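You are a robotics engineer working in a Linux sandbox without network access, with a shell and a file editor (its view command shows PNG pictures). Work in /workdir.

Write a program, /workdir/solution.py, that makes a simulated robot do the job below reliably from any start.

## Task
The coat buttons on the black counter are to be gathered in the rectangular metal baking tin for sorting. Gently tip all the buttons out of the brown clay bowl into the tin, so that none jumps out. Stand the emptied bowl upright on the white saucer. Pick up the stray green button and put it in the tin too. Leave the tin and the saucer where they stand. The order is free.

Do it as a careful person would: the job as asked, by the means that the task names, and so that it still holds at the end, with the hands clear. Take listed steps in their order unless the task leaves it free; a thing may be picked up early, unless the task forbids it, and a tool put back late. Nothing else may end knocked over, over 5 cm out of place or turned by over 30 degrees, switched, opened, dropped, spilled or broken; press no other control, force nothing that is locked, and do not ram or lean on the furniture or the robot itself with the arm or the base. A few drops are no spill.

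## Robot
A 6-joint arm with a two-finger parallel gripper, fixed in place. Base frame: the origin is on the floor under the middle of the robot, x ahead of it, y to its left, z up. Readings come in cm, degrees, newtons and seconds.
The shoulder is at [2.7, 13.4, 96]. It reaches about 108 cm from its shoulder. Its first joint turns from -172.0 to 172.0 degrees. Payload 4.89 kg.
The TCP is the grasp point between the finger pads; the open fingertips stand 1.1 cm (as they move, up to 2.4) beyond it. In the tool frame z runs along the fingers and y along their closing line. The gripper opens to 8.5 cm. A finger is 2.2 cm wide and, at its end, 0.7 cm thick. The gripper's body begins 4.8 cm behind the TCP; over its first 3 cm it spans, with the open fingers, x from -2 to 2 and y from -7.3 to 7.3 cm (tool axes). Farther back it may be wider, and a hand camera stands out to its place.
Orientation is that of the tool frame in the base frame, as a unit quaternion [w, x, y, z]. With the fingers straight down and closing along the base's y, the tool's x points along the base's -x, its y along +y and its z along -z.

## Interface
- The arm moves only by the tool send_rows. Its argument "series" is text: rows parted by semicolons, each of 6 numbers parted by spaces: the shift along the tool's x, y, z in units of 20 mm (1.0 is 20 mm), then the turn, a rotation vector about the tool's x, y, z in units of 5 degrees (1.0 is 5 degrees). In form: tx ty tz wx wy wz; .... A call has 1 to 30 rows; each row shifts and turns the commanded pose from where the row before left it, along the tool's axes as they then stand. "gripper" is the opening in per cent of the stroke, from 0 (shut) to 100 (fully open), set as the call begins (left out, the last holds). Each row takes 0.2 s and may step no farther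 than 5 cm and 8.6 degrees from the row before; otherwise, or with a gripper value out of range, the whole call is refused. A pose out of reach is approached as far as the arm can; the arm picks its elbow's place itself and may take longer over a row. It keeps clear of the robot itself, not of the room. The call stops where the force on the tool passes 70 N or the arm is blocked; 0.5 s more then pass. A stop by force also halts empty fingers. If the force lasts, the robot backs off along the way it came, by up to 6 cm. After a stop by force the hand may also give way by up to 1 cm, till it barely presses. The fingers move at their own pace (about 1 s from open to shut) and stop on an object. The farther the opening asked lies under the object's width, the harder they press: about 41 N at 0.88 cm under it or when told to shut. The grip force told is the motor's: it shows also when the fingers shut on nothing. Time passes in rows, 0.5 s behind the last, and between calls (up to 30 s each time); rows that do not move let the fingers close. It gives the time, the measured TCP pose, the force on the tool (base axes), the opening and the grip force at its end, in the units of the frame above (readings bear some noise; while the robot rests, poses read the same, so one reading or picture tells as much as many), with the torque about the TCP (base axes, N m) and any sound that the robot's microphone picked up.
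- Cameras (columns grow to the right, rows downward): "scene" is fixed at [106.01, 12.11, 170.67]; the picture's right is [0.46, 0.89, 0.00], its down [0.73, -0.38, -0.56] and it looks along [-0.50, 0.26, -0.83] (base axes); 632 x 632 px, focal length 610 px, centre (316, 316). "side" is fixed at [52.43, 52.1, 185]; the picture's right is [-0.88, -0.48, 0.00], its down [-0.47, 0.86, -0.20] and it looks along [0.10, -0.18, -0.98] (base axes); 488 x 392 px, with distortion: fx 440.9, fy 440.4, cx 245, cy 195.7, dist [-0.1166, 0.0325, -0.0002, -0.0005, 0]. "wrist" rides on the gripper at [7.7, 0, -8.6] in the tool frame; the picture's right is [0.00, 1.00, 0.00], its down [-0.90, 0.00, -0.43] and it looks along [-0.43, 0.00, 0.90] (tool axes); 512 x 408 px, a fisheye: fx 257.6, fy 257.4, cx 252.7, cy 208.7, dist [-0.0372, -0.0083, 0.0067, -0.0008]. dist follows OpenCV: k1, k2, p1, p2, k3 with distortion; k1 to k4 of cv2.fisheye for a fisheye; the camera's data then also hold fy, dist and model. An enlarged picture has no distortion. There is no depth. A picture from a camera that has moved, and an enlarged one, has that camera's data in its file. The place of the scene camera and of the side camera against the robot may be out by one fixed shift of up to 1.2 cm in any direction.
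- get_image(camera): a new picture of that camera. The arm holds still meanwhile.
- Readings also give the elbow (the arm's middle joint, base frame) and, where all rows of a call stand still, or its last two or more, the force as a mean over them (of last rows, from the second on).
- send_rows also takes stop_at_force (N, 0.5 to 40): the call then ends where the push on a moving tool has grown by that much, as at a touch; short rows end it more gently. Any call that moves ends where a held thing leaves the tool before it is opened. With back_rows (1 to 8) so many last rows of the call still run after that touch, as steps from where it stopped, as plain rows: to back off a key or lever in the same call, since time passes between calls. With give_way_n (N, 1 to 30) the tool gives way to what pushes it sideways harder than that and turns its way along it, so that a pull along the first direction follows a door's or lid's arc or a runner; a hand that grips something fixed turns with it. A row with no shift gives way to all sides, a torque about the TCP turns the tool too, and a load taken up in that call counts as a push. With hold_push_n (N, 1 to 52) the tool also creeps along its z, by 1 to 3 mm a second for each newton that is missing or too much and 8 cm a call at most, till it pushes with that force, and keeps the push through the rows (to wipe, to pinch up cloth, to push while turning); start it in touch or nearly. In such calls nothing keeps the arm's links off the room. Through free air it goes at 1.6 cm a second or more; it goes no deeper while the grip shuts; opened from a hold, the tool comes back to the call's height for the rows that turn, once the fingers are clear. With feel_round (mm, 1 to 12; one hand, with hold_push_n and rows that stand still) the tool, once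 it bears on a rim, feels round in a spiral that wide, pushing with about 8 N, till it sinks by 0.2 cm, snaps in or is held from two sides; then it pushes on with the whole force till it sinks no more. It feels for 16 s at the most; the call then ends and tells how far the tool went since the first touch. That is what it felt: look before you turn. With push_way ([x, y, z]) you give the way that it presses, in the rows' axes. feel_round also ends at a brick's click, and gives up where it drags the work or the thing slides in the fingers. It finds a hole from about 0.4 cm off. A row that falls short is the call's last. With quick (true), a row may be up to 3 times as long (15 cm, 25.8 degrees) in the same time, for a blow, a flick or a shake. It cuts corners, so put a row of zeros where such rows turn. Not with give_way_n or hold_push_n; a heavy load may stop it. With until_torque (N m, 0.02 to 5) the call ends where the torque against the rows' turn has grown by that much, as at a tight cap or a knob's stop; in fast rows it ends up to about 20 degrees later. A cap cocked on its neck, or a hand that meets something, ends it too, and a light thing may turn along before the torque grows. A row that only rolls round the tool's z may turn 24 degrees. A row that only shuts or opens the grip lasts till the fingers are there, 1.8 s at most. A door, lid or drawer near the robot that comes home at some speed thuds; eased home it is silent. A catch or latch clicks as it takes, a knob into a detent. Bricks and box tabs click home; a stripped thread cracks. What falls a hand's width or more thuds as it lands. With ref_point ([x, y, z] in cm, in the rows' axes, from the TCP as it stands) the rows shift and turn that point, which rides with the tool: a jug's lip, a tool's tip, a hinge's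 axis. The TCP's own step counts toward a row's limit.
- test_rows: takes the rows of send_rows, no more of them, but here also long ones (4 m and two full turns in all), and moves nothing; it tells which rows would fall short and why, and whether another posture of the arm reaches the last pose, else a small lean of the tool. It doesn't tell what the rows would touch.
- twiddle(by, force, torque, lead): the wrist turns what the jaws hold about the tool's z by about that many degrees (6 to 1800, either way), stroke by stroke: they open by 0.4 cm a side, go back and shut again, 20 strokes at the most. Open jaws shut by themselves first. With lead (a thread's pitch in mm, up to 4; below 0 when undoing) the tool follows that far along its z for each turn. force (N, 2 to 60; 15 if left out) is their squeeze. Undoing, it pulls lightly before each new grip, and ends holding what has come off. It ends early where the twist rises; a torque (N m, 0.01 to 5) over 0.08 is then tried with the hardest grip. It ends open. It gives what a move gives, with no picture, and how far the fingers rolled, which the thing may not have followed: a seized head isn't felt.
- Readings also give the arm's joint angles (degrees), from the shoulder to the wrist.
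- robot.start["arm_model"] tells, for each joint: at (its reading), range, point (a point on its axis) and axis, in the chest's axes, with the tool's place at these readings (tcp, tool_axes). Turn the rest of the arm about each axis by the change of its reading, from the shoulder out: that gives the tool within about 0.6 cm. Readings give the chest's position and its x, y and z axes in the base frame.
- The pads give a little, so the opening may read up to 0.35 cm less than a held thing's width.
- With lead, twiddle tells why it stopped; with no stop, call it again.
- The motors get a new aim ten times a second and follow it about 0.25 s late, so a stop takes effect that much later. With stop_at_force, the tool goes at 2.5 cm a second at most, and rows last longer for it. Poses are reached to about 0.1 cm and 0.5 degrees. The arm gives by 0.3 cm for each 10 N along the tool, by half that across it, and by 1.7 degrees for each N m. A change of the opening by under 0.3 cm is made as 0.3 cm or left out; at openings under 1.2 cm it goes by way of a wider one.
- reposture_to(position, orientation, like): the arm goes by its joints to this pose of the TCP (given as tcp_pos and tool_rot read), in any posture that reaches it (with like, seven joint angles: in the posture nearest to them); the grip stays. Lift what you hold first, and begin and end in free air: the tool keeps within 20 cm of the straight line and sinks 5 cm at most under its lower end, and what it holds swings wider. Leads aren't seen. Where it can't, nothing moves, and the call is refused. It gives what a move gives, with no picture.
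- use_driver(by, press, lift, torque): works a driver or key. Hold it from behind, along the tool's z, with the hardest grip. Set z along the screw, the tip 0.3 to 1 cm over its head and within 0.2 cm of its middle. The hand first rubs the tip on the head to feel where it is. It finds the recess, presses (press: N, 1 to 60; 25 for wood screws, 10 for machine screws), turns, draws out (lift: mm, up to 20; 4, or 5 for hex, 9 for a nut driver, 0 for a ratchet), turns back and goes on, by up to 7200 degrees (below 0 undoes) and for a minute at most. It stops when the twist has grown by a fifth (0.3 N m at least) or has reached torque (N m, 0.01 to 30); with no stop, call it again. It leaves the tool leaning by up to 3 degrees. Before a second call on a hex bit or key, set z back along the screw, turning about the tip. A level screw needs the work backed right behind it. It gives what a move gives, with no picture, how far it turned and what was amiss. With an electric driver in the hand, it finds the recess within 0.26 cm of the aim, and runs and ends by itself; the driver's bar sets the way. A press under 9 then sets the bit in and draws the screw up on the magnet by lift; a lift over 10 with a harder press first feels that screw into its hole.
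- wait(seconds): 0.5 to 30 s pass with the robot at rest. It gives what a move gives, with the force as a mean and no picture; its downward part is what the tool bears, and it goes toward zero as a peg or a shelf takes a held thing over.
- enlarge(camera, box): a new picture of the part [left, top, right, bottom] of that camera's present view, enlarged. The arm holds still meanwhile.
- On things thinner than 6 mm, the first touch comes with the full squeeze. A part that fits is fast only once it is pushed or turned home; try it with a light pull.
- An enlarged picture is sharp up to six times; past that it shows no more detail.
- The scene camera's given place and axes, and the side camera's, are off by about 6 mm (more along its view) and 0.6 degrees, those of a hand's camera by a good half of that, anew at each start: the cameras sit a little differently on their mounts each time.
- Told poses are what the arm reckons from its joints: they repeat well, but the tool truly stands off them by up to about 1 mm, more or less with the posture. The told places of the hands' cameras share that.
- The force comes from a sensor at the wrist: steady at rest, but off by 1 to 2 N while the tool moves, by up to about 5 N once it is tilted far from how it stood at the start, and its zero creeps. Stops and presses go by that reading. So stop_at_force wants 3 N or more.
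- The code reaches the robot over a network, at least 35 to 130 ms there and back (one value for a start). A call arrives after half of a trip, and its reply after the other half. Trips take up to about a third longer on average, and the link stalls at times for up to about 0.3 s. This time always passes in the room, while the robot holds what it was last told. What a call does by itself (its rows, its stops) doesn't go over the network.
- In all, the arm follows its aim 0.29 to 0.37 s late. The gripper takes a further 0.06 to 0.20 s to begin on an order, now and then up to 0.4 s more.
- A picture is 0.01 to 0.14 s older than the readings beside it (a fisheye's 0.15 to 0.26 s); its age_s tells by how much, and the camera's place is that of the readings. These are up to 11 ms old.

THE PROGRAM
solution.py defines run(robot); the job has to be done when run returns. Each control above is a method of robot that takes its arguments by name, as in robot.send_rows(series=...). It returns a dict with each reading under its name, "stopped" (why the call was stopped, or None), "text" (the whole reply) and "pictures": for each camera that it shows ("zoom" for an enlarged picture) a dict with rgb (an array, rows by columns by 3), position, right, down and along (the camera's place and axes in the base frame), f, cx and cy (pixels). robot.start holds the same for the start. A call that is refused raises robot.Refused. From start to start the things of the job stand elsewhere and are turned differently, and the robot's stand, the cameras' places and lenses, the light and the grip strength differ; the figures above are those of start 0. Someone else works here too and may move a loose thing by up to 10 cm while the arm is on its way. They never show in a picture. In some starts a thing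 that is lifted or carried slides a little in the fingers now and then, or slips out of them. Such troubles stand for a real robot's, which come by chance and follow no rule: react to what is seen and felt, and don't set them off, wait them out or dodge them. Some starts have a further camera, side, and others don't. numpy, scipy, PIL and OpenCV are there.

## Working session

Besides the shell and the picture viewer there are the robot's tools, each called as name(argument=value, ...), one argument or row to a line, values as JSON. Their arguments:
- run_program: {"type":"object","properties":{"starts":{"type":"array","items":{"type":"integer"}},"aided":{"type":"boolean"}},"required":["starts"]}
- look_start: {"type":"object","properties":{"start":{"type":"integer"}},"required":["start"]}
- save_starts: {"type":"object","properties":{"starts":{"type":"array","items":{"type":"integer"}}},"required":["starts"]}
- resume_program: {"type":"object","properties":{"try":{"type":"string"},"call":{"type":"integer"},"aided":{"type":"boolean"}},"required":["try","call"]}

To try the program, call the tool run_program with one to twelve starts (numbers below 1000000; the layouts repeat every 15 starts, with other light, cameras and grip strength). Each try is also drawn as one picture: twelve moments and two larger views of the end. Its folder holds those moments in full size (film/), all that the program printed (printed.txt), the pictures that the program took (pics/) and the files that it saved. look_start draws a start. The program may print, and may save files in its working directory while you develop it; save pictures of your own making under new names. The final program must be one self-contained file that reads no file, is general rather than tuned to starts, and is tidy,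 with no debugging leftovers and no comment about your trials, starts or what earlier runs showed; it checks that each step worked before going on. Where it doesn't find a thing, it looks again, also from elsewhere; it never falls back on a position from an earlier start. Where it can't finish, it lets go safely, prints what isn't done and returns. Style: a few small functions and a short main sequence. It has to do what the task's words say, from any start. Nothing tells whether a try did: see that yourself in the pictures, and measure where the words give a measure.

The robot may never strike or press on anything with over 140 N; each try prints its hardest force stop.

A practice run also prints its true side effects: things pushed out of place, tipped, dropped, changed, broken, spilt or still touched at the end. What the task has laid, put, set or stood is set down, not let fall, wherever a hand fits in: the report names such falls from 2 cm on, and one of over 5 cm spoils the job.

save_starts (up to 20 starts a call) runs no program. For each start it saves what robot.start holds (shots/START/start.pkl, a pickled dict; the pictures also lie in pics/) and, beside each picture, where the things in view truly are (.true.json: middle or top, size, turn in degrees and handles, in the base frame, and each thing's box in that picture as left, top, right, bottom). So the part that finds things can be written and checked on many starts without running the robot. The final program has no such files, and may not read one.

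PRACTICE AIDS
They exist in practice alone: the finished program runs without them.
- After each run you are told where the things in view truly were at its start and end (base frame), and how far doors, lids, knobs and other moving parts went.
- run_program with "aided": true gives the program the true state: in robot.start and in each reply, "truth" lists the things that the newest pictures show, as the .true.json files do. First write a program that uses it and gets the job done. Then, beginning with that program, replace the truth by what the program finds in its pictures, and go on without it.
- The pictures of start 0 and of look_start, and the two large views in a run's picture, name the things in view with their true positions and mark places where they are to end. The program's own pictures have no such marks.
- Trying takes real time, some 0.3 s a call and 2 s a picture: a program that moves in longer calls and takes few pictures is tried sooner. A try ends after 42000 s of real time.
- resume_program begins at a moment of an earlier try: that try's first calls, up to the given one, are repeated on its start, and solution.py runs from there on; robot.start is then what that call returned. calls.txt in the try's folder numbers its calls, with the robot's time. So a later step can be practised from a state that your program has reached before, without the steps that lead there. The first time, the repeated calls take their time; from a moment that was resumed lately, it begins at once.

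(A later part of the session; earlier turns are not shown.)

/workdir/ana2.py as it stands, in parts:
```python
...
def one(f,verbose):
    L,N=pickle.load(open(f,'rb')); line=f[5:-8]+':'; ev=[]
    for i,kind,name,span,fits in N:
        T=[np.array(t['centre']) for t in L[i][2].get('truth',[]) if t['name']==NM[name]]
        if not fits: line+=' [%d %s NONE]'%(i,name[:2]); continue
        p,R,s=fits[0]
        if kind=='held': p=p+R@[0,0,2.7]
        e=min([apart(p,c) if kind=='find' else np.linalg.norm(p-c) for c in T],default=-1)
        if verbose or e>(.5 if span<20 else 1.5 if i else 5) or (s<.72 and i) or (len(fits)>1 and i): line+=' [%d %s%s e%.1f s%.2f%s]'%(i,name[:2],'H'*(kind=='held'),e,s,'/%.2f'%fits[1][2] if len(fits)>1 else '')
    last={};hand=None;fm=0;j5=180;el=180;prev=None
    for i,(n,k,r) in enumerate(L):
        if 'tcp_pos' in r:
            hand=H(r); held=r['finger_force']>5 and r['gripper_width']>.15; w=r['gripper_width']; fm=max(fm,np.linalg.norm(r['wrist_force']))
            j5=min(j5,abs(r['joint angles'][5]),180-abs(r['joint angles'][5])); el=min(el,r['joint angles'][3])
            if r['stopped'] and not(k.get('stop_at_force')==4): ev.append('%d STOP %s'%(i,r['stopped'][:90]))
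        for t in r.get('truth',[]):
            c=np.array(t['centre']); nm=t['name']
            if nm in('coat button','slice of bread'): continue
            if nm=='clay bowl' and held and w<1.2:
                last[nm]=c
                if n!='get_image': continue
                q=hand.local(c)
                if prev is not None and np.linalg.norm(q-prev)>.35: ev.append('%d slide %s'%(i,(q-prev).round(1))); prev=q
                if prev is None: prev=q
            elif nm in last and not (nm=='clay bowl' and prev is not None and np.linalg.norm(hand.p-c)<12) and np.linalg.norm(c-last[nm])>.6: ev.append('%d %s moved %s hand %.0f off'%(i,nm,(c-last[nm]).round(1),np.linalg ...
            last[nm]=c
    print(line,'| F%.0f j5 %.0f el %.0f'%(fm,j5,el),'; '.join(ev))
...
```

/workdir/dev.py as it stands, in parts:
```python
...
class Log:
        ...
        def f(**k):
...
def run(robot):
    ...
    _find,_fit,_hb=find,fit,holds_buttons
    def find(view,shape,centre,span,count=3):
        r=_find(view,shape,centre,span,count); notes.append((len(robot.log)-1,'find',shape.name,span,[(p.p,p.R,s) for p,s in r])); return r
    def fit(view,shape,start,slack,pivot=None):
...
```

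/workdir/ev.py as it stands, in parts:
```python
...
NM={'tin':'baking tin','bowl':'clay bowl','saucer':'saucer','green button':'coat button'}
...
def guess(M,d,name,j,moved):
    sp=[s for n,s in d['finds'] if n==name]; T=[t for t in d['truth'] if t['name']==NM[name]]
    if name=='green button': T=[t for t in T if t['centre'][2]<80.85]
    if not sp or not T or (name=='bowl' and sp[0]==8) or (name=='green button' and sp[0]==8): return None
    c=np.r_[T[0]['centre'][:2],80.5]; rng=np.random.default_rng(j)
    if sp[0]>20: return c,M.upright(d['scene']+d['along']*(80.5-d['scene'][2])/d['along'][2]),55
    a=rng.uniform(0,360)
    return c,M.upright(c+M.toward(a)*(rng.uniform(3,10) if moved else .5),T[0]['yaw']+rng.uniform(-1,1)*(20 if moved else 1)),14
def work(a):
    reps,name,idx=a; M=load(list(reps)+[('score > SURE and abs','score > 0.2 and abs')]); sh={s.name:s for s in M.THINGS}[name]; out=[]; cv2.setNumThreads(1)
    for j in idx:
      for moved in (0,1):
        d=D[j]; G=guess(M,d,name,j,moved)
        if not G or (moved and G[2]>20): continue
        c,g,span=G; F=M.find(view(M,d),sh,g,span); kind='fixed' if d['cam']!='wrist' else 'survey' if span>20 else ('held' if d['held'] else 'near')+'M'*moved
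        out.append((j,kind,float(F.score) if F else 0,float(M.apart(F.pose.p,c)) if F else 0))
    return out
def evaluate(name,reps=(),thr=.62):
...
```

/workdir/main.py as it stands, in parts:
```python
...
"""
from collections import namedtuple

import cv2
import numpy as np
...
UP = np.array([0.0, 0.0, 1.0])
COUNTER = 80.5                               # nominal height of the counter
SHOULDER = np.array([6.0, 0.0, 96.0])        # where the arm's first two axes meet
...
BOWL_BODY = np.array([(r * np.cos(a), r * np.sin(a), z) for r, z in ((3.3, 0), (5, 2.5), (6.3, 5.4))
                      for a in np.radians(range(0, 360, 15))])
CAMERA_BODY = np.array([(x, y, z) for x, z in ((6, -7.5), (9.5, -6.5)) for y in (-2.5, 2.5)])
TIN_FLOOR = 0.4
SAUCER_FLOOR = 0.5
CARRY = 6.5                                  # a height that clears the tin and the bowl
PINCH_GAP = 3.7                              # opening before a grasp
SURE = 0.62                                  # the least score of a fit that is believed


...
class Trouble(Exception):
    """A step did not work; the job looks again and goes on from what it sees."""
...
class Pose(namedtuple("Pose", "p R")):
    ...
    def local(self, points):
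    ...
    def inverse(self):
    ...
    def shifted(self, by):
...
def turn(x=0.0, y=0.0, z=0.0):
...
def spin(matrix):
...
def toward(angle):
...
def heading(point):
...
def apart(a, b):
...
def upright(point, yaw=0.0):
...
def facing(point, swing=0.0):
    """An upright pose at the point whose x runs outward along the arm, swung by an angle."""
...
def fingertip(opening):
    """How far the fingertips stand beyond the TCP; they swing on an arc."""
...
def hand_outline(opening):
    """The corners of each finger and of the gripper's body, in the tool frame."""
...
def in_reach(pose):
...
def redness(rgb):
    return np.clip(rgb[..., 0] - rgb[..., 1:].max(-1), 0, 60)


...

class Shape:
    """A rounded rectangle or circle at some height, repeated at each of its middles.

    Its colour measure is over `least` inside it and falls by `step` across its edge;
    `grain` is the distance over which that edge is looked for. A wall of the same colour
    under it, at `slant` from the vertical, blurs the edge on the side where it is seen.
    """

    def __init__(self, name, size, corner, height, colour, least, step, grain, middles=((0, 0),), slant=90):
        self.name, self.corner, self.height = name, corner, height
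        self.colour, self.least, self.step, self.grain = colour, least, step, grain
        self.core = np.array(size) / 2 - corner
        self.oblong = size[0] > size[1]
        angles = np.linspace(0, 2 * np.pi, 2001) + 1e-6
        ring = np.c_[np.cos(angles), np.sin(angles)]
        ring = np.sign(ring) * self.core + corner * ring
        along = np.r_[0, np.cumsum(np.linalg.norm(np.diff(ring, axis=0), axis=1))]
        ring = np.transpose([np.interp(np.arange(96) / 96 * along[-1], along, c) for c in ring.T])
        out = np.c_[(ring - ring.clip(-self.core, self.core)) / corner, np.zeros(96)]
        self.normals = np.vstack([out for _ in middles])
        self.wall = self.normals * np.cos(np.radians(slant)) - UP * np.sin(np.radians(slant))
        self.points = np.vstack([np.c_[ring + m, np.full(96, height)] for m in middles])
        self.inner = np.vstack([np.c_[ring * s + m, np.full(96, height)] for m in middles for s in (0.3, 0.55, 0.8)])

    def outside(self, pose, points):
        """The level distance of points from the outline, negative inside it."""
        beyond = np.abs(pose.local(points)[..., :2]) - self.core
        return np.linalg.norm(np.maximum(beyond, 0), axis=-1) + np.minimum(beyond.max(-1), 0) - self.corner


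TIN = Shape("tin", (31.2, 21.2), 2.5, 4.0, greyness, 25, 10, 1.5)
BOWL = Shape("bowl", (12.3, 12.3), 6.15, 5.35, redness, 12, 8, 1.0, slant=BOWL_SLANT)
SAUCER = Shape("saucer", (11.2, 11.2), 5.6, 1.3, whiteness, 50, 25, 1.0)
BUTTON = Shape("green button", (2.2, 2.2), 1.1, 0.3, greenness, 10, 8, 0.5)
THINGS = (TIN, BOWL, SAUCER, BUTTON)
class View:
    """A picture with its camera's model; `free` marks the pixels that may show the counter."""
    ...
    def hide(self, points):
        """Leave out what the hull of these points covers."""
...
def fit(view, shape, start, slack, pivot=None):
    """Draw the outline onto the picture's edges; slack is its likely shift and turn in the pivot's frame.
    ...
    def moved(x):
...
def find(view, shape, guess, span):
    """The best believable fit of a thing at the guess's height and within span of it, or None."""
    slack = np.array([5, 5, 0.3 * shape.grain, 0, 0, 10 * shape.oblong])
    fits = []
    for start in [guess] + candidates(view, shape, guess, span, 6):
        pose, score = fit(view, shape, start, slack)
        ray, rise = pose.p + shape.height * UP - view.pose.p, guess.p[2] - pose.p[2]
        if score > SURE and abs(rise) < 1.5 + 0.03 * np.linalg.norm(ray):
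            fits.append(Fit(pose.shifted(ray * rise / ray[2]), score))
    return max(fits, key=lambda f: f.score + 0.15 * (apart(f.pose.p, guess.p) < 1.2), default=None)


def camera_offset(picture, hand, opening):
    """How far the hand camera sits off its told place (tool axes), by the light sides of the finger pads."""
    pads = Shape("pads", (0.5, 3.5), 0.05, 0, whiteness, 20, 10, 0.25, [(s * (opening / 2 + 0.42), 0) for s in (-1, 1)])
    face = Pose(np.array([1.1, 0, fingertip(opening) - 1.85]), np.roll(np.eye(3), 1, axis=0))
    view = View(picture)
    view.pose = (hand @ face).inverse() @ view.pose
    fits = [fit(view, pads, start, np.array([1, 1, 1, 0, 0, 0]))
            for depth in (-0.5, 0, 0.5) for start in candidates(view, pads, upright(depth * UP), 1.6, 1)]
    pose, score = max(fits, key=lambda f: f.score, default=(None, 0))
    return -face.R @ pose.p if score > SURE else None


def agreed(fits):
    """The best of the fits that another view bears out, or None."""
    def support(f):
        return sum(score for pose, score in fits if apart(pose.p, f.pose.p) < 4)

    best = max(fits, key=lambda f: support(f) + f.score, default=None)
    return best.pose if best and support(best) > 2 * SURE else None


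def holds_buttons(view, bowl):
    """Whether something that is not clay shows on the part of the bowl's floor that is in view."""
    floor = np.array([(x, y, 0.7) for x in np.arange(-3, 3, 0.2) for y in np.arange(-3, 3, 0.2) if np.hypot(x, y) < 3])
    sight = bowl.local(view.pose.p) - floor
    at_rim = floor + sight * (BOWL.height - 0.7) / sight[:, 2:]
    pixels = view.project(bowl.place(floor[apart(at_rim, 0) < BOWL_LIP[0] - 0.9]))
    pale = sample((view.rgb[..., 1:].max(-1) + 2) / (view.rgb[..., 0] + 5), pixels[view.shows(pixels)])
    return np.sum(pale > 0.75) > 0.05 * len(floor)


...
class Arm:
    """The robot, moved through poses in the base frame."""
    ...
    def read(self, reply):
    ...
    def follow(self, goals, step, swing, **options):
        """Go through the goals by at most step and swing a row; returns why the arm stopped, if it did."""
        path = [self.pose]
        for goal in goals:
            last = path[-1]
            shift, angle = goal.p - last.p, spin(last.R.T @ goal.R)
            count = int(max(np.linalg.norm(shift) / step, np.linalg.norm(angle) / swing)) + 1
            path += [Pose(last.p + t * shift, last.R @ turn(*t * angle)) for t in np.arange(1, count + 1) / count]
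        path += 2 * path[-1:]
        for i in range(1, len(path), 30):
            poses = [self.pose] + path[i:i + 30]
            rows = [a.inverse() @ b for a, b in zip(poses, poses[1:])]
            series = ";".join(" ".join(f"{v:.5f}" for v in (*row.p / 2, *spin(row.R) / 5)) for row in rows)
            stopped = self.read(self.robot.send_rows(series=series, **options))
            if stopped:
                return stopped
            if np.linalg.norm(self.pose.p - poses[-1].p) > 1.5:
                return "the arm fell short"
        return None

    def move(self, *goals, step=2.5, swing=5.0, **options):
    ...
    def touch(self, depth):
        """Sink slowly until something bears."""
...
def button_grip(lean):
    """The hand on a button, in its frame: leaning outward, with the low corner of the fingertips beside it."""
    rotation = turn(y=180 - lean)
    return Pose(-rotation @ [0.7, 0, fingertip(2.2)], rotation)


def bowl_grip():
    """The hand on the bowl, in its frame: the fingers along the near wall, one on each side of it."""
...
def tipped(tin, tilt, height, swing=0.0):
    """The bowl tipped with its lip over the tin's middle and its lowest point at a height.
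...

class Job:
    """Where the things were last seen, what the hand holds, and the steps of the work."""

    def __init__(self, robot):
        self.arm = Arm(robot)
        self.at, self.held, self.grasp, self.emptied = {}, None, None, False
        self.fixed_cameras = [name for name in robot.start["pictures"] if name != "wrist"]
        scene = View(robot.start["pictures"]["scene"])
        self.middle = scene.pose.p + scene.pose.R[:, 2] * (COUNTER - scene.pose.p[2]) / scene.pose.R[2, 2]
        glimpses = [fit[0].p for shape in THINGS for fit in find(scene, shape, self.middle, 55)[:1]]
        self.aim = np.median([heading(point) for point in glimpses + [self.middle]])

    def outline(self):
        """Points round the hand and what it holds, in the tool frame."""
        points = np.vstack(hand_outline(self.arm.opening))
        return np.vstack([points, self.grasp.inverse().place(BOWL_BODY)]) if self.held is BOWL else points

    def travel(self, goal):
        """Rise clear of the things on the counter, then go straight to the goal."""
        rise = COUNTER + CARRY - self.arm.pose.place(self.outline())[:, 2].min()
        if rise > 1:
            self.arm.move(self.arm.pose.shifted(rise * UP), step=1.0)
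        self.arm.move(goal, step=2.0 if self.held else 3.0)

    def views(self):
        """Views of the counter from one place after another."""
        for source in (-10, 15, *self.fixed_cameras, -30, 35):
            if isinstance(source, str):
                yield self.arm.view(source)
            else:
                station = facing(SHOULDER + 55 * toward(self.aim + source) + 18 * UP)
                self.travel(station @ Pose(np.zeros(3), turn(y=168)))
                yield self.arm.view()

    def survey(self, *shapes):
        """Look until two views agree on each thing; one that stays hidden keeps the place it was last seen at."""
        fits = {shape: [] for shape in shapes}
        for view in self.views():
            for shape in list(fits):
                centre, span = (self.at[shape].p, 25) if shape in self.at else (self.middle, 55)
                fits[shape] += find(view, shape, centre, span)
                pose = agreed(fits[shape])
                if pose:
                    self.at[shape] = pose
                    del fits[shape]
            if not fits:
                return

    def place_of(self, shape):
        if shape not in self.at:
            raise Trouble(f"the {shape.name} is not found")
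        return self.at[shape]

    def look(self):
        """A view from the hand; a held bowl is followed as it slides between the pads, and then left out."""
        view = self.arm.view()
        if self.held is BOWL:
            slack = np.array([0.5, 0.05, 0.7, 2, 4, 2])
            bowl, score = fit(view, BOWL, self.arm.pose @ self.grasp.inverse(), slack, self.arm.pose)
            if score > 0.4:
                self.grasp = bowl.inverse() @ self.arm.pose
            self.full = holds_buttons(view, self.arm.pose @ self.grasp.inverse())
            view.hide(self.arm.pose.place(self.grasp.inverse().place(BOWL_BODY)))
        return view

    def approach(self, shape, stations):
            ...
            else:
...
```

View /tmp/m.png

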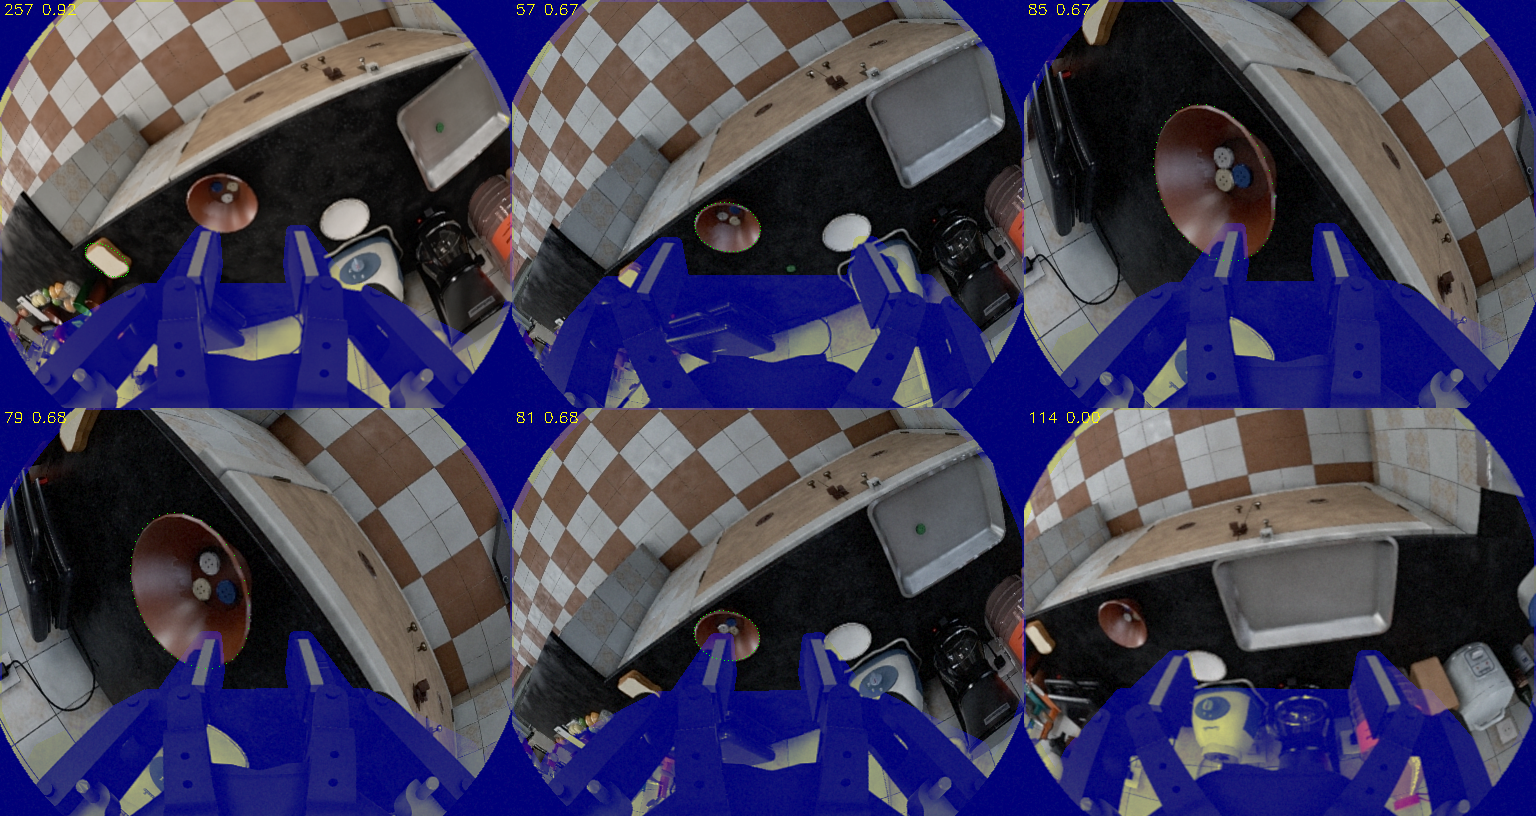

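```bash
cd /workdir && cat > t15.py <<'E'
from ev import *
old='np.clip(rgb[..., 0] - rgb[..., 1:].max(-1), 0, 60)'
for k,least,step in((0.7,8,6),(1.0,6,5),(0.7,5,5)):
    reps=[(old,'np.clip(rgb[..., 0] - rgb[..., 1] - %f*np.maximum(rgb[...,1]-rgb[...,2],0), 0, 40)'%k),('redness, 12, 8,','redness, %d, %d,'%(least,step))]
    print(k,least,step); evaluate('bowl',reps,thr=.6)
E
time python t15.py
```

```text
0.7 8 6
bowl   fixed  n40 score p0/5/25/50 [0.68 0.7  0.77 0.83] err95 2.02 
bowl   near   n34 score p0/5/25/50 [0.85 0.86 0.88 0.91] err95 0.34 
bowl   nearM  n34 score p0/5/25/50 [0.85 0.86 0.88 0.91] err95 0.34 
bowl   survey n70 score p0/5/25/50 [0.73 0.81 0.86 0.89] err95 0.64 
1.0 6 5
bowl   fixed  n40 score p0/5/25/50 [0.74 0.77 0.81 0.85] err95 2.02 
bowl   near   n34 score p0/5/25/50 [0.86 0.86 0.9  0.92] err95 0.34 
bowl   nearM  n34 score p0/5/25/50 [0.85 0.86 0.89 0.92] err95 0.34 
bowl   survey n70 score p0/5/25/50 [0.74 0.82 0.88 0.9 ] err95 0.66 
0.7 5 5
bowl   fixed  n40 score p0/5/25/50 [0.77 0.79 0.84 0.87] err95 2.02 
bowl   near   n34 score p0/5/25/50 [0.86 0.87 0.9  0.93] err95 0.38 
bowl   nearM  n34 score p0/5/25/50 [0.86 0.87 0.9  0.93] err95 0.33 
bowl   survey n70 score p0/5/25/50 [0.74 0.85 0.9  0.92] err95 0.64 
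real	0m40.701s
user	1m15.646s
sys	0m1.968s
```

```bash
cd /workdir && python - <<'E'
s=open('main.py').read()
def rep(a,b):
    global s
    assert s.count(a)==1,(s.count(a),a); s=s.replace(a,b)
rep('''    return np.clip(rgb[..., 0] - rgb[..., 1:].max(-1), 0, 60)''','''    red, green, blue = np.moveaxis(rgb, -1, 0)
    return np.clip(red - green - 0.8 * np.maximum(green - blue, 0), 0, 40)''')
rep('''SURE = 0.62                                  # the least score of a fit that is believed
''','')
a=s.index('class Shape:'); b=s.index('        self.core =')
s=s[:a]+'''class Shape:
    """A rounded rectangle or circle at some height, repeated at each of its middles.

    Its colour measure is over `least` inside it and falls by `step` across its edge, which is
    looked for over the distance `grain`; a fit is believed from the score `sure` on. A wall
    under it, at `slant` from the vertical, hides that edge on the side where the wall is seen.
    """

    def __init__(self, name, size, corner, height, colour, least, step, grain, sure, middles=((0, 0),), slant=90):
        self.name, self.corner, self.height = name, corner, height
        self.colour, self.least, self.step, self.grain, self.sure = colour, least, step, grain, sure
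'''+s[b:]
rep("25, 10, 1.5)","25, 10, 1.5, 0.55)")
rep("redness, 12, 8, 1.0, slant","redness, 6, 5, 1.0, 0.62, slant")
rep("50, 25, 1.0)","50, 25, 1.0, 0.8)")
rep("10, 8, 0.5)","10, 8, 0.5, 0.7)")
rep('''    pads = Shape("pads", (0.5, 3.5), 0.05, 0, whiteness, 20, 10, 0.25, [(s * (opening / 2 + 0.42), 0) for s in (-1, 1)])
''','''    middles = [(side * (opening / 2 + 0.42), 0) for side in (-1, 1)]
    pads = Shape("pads", (0.5, 3.5), 0.05, 0, whiteness, 20, 10, 0.25, 0.6, middles)
''')
rep("if score > SURE and abs","if score > shape.sure and abs")
rep("if score > SURE else","if score > pads.sure else")
a=s.index('def agreed('); b=s.index('def holds_buttons')
s=s[:a]+'''def agreed(fits):
    """The best of the fits that a second one bears out, or None."""
    borne = [f for f in fits if sum(apart(f.pose.p, other.pose.p) < 3.5 for other in fits) > 1]
    return max(borne, key=lambda f: f.score, default=None)


'''+s[b:]
rep('''    return Pose(-rotation @ [0.7, 0, fingertip(2.2)], rotation)''','''    return Pose(-rotation @ [0.85, 0, fingertip(2.2)], rotation)''')
a=s.index('class Job:')
s=s[:a]+'''class Job:
    """Where the things were last seen, what the hand holds, and the steps of the work."""

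    def __init__(self, robot):
        self.arm = Arm(robot)
        self.at, self.held, self.grasp, self.emptied = {}, None, None, False
        self.fixed_cameras = [name for name in robot.start["pictures"] if name != "wrist"]
        scene = View(robot.start["pictures"]["scene"])
        eye, along = scene.pose.p, scene.pose.R[:, 2]
        self.middle = upright(eye + along * (COUNTER - eye[2]) / along[2])
        glimpses = [find(scene, shape, self.middle, 55) for shape in THINGS]
        self.aim = np.median([heading(f.pose.p) for f in glimpses if f] + [heading(self.middle.p)])

    def load(self):
        """The pose of what is held."""
        return self.arm.pose @ self.grasp.inverse()

    def travel(self, goal):
        """Rise clear of the things on the counter, then go straight to the goal."""
        points = self.arm.pose.place(np.vstack(hand_outline(self.arm.opening)))
        if self.held is BOWL:
            points = self.load().place(BOWL_BODY)
        rise = COUNTER + CARRY - points[:, 2].min()
        if rise > 1:
            self.arm.move(self.arm.pose.shifted(rise * UP), step=1.0)
        self.arm.move(goal, step=2.0 if self.held else 3.0)

    def withdraw(self, swing=0.0):
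        """Go high over the front of the counter, from where the hand camera sees most of it."""
        self.travel(facing(SHOULDER + 60 * toward(self.aim + swing) + 18 * UP) @ Pose(0 * UP, turn(y=158)))

    def views(self):
        """Views of the counter from one place after another."""
        for swing in (-8, 10, 28, -26):
            self.withdraw(swing)
            yield self.arm.view()
        for camera in self.fixed_cameras:
            yield self.arm.view(camera)

    def survey(self, *shapes):
        """Look until two views agree on each thing; one that stays hidden keeps the place it was last seen at."""
        fits = {shape: [] for shape in shapes}
        for view in self.views():
            for shape in list(fits):
                guess, span = (self.at[shape], 20) if shape in self.at else (self.middle, 55)
                fits[shape] += filter(None, [find(view, shape, guess, span)])
                if agreed(fits[shape]):
                    self.at[shape] = agreed(fits.pop(shape)).pose
            if not fits:
                return

    def place_of(self, shape):
        if shape not in self.at:
            raise Trouble(f"the {shape.name} is not found")
        return self.at[shape]

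    def look(self):
        """A view from the hand; a held bowl is followed as it slides between the pads, and then left out."""
        view = self.arm.view()
        if self.held is BOWL:
            bowl, score = fit(view, BOWL, self.load(), np.array([0.5, 0.05, 0.7, 2, 4, 2]), self.arm.pose)
            if score > 0.4:
                self.grasp = bowl.inverse() @ self.arm.pose
            view.hide(self.load().place(BOWL_BODY))
        return view

    def approach(self, shape, stations):
        """Go through the hand poses that stations(pose) gives, looking from each; start over if the thing has moved."""
        for _ in range(5):
            expected = self.place_of(shape)
            for station in stations(expected):
                self.travel(station)
                seen = find(self.look(), shape, self.at[shape], 14)
                if not seen:
                    raise Trouble(f"the {shape.name} is not where it was")
                self.at[shape] = seen.pose
                if apart(seen.pose.p, expected.p) > 1.5:
                    break
            else:
                return self.at[shape]
        raise Trouble(f"the {shape.name} does not stay put")

    def best_grip(self, shape, pose, grips):
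        """The first way to grip the thing that is in reach and leaves room beside the other things."""
        def room(way):
            hand = way[0] @ way[1]
            if not (in_reach(hand) and in_reach(hand.shifted(8 * UP))):
                return -1
            points = hand.place(np.vstack([*hand_outline(PINCH_GAP), CAMERA_BODY]))
            gaps = [np.maximum(np.abs(other.outside(place, points)), points[:, 2] - place.p[2] - other.height).min()
                    for other, place in self.at.items() if other not in (shape, BUTTON)]
            return min(gaps + [2.0])

        ways = [(facing(pose.p, swing), grip) for swing in (0, 20, -20, 40, -40, 65, -65) for grip in grips]
        way = max(ways, key=room)
        if room(way) < 0:
            raise Trouble(f"the {shape.name} is out of reach")
        return way

    def shut(self, shape, pose, widths):
        self.arm.grip(0)
        if not widths[0] < self.arm.opening < widths[1]:
            raise Trouble(f"the fingers missed the {shape.name}")
        self.held, self.grasp, self.at[shape] = shape, pose.inverse() @ self.arm.pose, pose

    def set_down(self, place):
        """Lower what is held onto the place until it bears."""
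        self.arm.move(place.shifted(1.5 * UP) @ self.grasp, step=0.5, stop_at_force=5)
        self.arm.touch(3.0)
        self.at[self.held] = place

    def release(self):
        self.arm.grip(PINCH_GAP)
        self.held = None
        self.arm.move(self.arm.pose.shifted(-5 * self.arm.pose.R[:, 2]), step=1.0)

    def pick_button(self):
        def way(button):
            return self.best_grip(BUTTON, button, [button_grip(lean) for lean in range(8, 31, 2)])

        def stations(button):
            pose, grip = way(button)
            return [pose.shifted((CARRY + 1) * UP) @ grip]

        self.arm.grip(PINCH_GAP)
        pose, grip = way(self.approach(BUTTON, stations))
        self.arm.move(pose.shifted(1.5 * UP) @ grip, step=0.5, stop_at_force=5)
        self.arm.touch(3.0)
        self.shut(BUTTON, pose, (1.7, 2.6))

    def pick_bowl(self):
        def stations(bowl):
            pose, grip = self.best_grip(BOWL, bowl, [bowl_grip()])
            hand = pose @ grip
            return [hand.shifted(12 * UP), hand.shifted(-6 * hand.R[:, 2])]

        self.arm.grip(PINCH_GAP)
        pose, grip = self.best_grip(BOWL, self.approach(BOWL, stations), [bowl_grip()])
        hand = pose @ grip
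        self.arm.move(hand.shifted(-4.5 * hand.R[:, 2]), hand, step=0.5, stop_at_force=5)
        self.shut(BOWL, pose, (0.15, 1.2))

    def gather_button(self):
        def spot(tin):
            point = tin.place([6 * np.sign(tin.local(origin.p)[0]), 0, TIN_FLOOR])
            return upright(point, heading(point) - heading(origin.p) + spin(origin.R)[2])

        self.survey(*THINGS)
        if TIN.outside(self.place_of(TIN), self.place_of(BUTTON).p) < -1:
            return
        self.pick_button()
        origin = self.at[BUTTON]
        tin = self.approach(TIN, lambda tin: [spot(tin).shifted((CARRY + 1) * UP) @ self.grasp])
        self.set_down(spot(tin))
        self.release()
        seen = find(self.look(), BUTTON, spot(tin), 8)
        if not seen or TIN.outside(tin, seen.pose.p) > -1:
            raise Trouble("the green button is not seen in the tin")

    def pour(self):
        def tip(poses, **pace):
            self.arm.move(*[tipped(tin, *pose) @ self.grasp for pose in poses], **pace)

        for last in (108, 120):
            tin = self.approach(TIN, lambda tin: [tipped(tin, 25, CARRY, 20) @ self.grasp])
            tip([(40, 5.2), (50, 3.2), (60, 1.8)], step=0.5, swing=3, stop_at_force=10)
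            tip([(66, 1.6), (72, 1.4)] + [(tilt, 1.2) for tilt in range(78, last + 1, 6)] + 8 * [(last, 1.2)],
                swing=1.6, stop_at_force=10)
            tip([(tilt, CARRY) for tilt in range(last, 45, -15)] + [(25, CARRY, 20)], step=1.5)
            if not holds_buttons(self.arm.view(), self.load()):
                self.emptied = True
                return
        raise Trouble("buttons stay in the bowl")

    def stand_bowl(self):
        def stations(saucer):
            above = facing(saucer.p + CARRY * UP)
            return [above.shifted(6 * above.R[:, 1]) @ self.grasp, above @ self.grasp]

        saucer = self.approach(SAUCER, stations)
        place = facing(saucer.p + SAUCER_FLOOR * UP)
        self.set_down(place)
        self.release()
        self.travel(place.shifted(12 * UP) @ bowl_grip())
        seen = find(self.look(), BOWL, place, 8)
        if not seen or apart(seen.pose.p, saucer.p) > 1.3:
            raise Trouble("the bowl is not in the middle of the saucer")

    def empty_bowl(self):
        self.survey(TIN, BOWL, SAUCER)
        for shape in (TIN, SAUCER):
            self.place_of(shape)
        self.pick_bowl()
        if not self.emptied:
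            self.pour()
        self.stand_bowl()

    def let_go(self):
        """Put what is still held back where it was taken from, and free the hand."""
        if self.held and self.arm.opening > 0.15:
            with suppress(Trouble):
                self.travel(self.at[self.held].shifted(CARRY * UP) @ self.grasp)
            with suppress(Trouble):
                self.arm.touch(2 * CARRY)
        else:
            self.at.pop(self.held, None)
        with suppress(Trouble):
            self.release()


def run(robot):
    job = Job(robot)
    steps = [(job.gather_button, "the green button is not in the tin"),
             (job.empty_bowl, "the bowl does not stand emptied on the saucer"),
             (job.withdraw, "the hand is not clear")]
    for step, undone in steps:
        for _ in range(4):
            try:
                step()
                break
            except Trouble as trouble:
                print("Trouble:", trouble)
                job.let_go()
        else:
            print("Not done:", undone)
'''
rep("from collections import namedtuple\n","from collections import namedtuple\nfrom contextlib import suppress\n")
rep('''            stopped = self.read(self.robot.send_rows(series=series, **options))
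''','''            try:
                stopped = self.read(self.robot.send_rows(series=series, **options))
            except self.robot.Refused as refusal:
                stopped = f"refused: {refusal}"
''')
open('main.py','w').write(s)
d=open('dev.py').read()
d=d.replace('''    def find(view,shape,centre,span,count=3):
        r=_find(view,shape,centre,span,count); notes.append((len(robot.log)-1,'find',shape.name,span,[(p.p,p.R,s) for p,s in r])); return r''','''    def find(view,shape,centre,span):
        r=_find(view,shape,centre,span); notes.append((len(robot.log)-1,'find',shape.name,span,[(r[0].p,r[0].R,r[1])] if r else [])); return r''')
open('dev.py','w').write(d)
e=open('ev.py').read().replace("('score > SURE and abs','score > 0.2 and abs')","('score > shape.sure and abs','score > 0.2 and abs')").replace("if sp[0]>20:","if sp[0]>=20:")
open('ev.py','w').write(e)
a=open('ana2.py').read()
a=a.replace("if nm in('coat button','slice of bread'): continue","""if nm=='coat button' and c[2]<80.85:
                nm='green'
                if held and np.linalg.norm(hand.p-c)<4: continue
            elif nm not in NM.values() or nm=='coat button': continue""").replace("(s<.72 and i)","(s<{'ti':.63,'sa':.9}.get(name[:2],.72) and i)").replace("line+=' [%d %s NONE]'%(i,name[:2]); continue","line+=' [%d %s NONE]'%(i,name[:2]) if span<20 or verbose else ''; continue")
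open('ana2.py','w').write(a)
E
python ana2.py 00 | cut -d'|' -f2 | cut -c1-200; cat main.py dev.py > solution.py && python -c "import solution"
```

```text
Traceback (most recent call last):
  File "/workdir/ana2.py", line 36, in <module>
    for f in sorted(glob.glob('runs/'+sys.argv[1]+'*/log.pkl')): one(f,len(sys.argv)>2)
                                                                 ~~~^^^^^^^^^^^^^^^^^^^
  File "/workdir/ana2.py", line 6, in one
    L,N=pickle.load(open(f,'rb')); line=f[5:-8]+':'; ev=[]
    ^^^
ValueError: too many values to unpack (expected 2)
```

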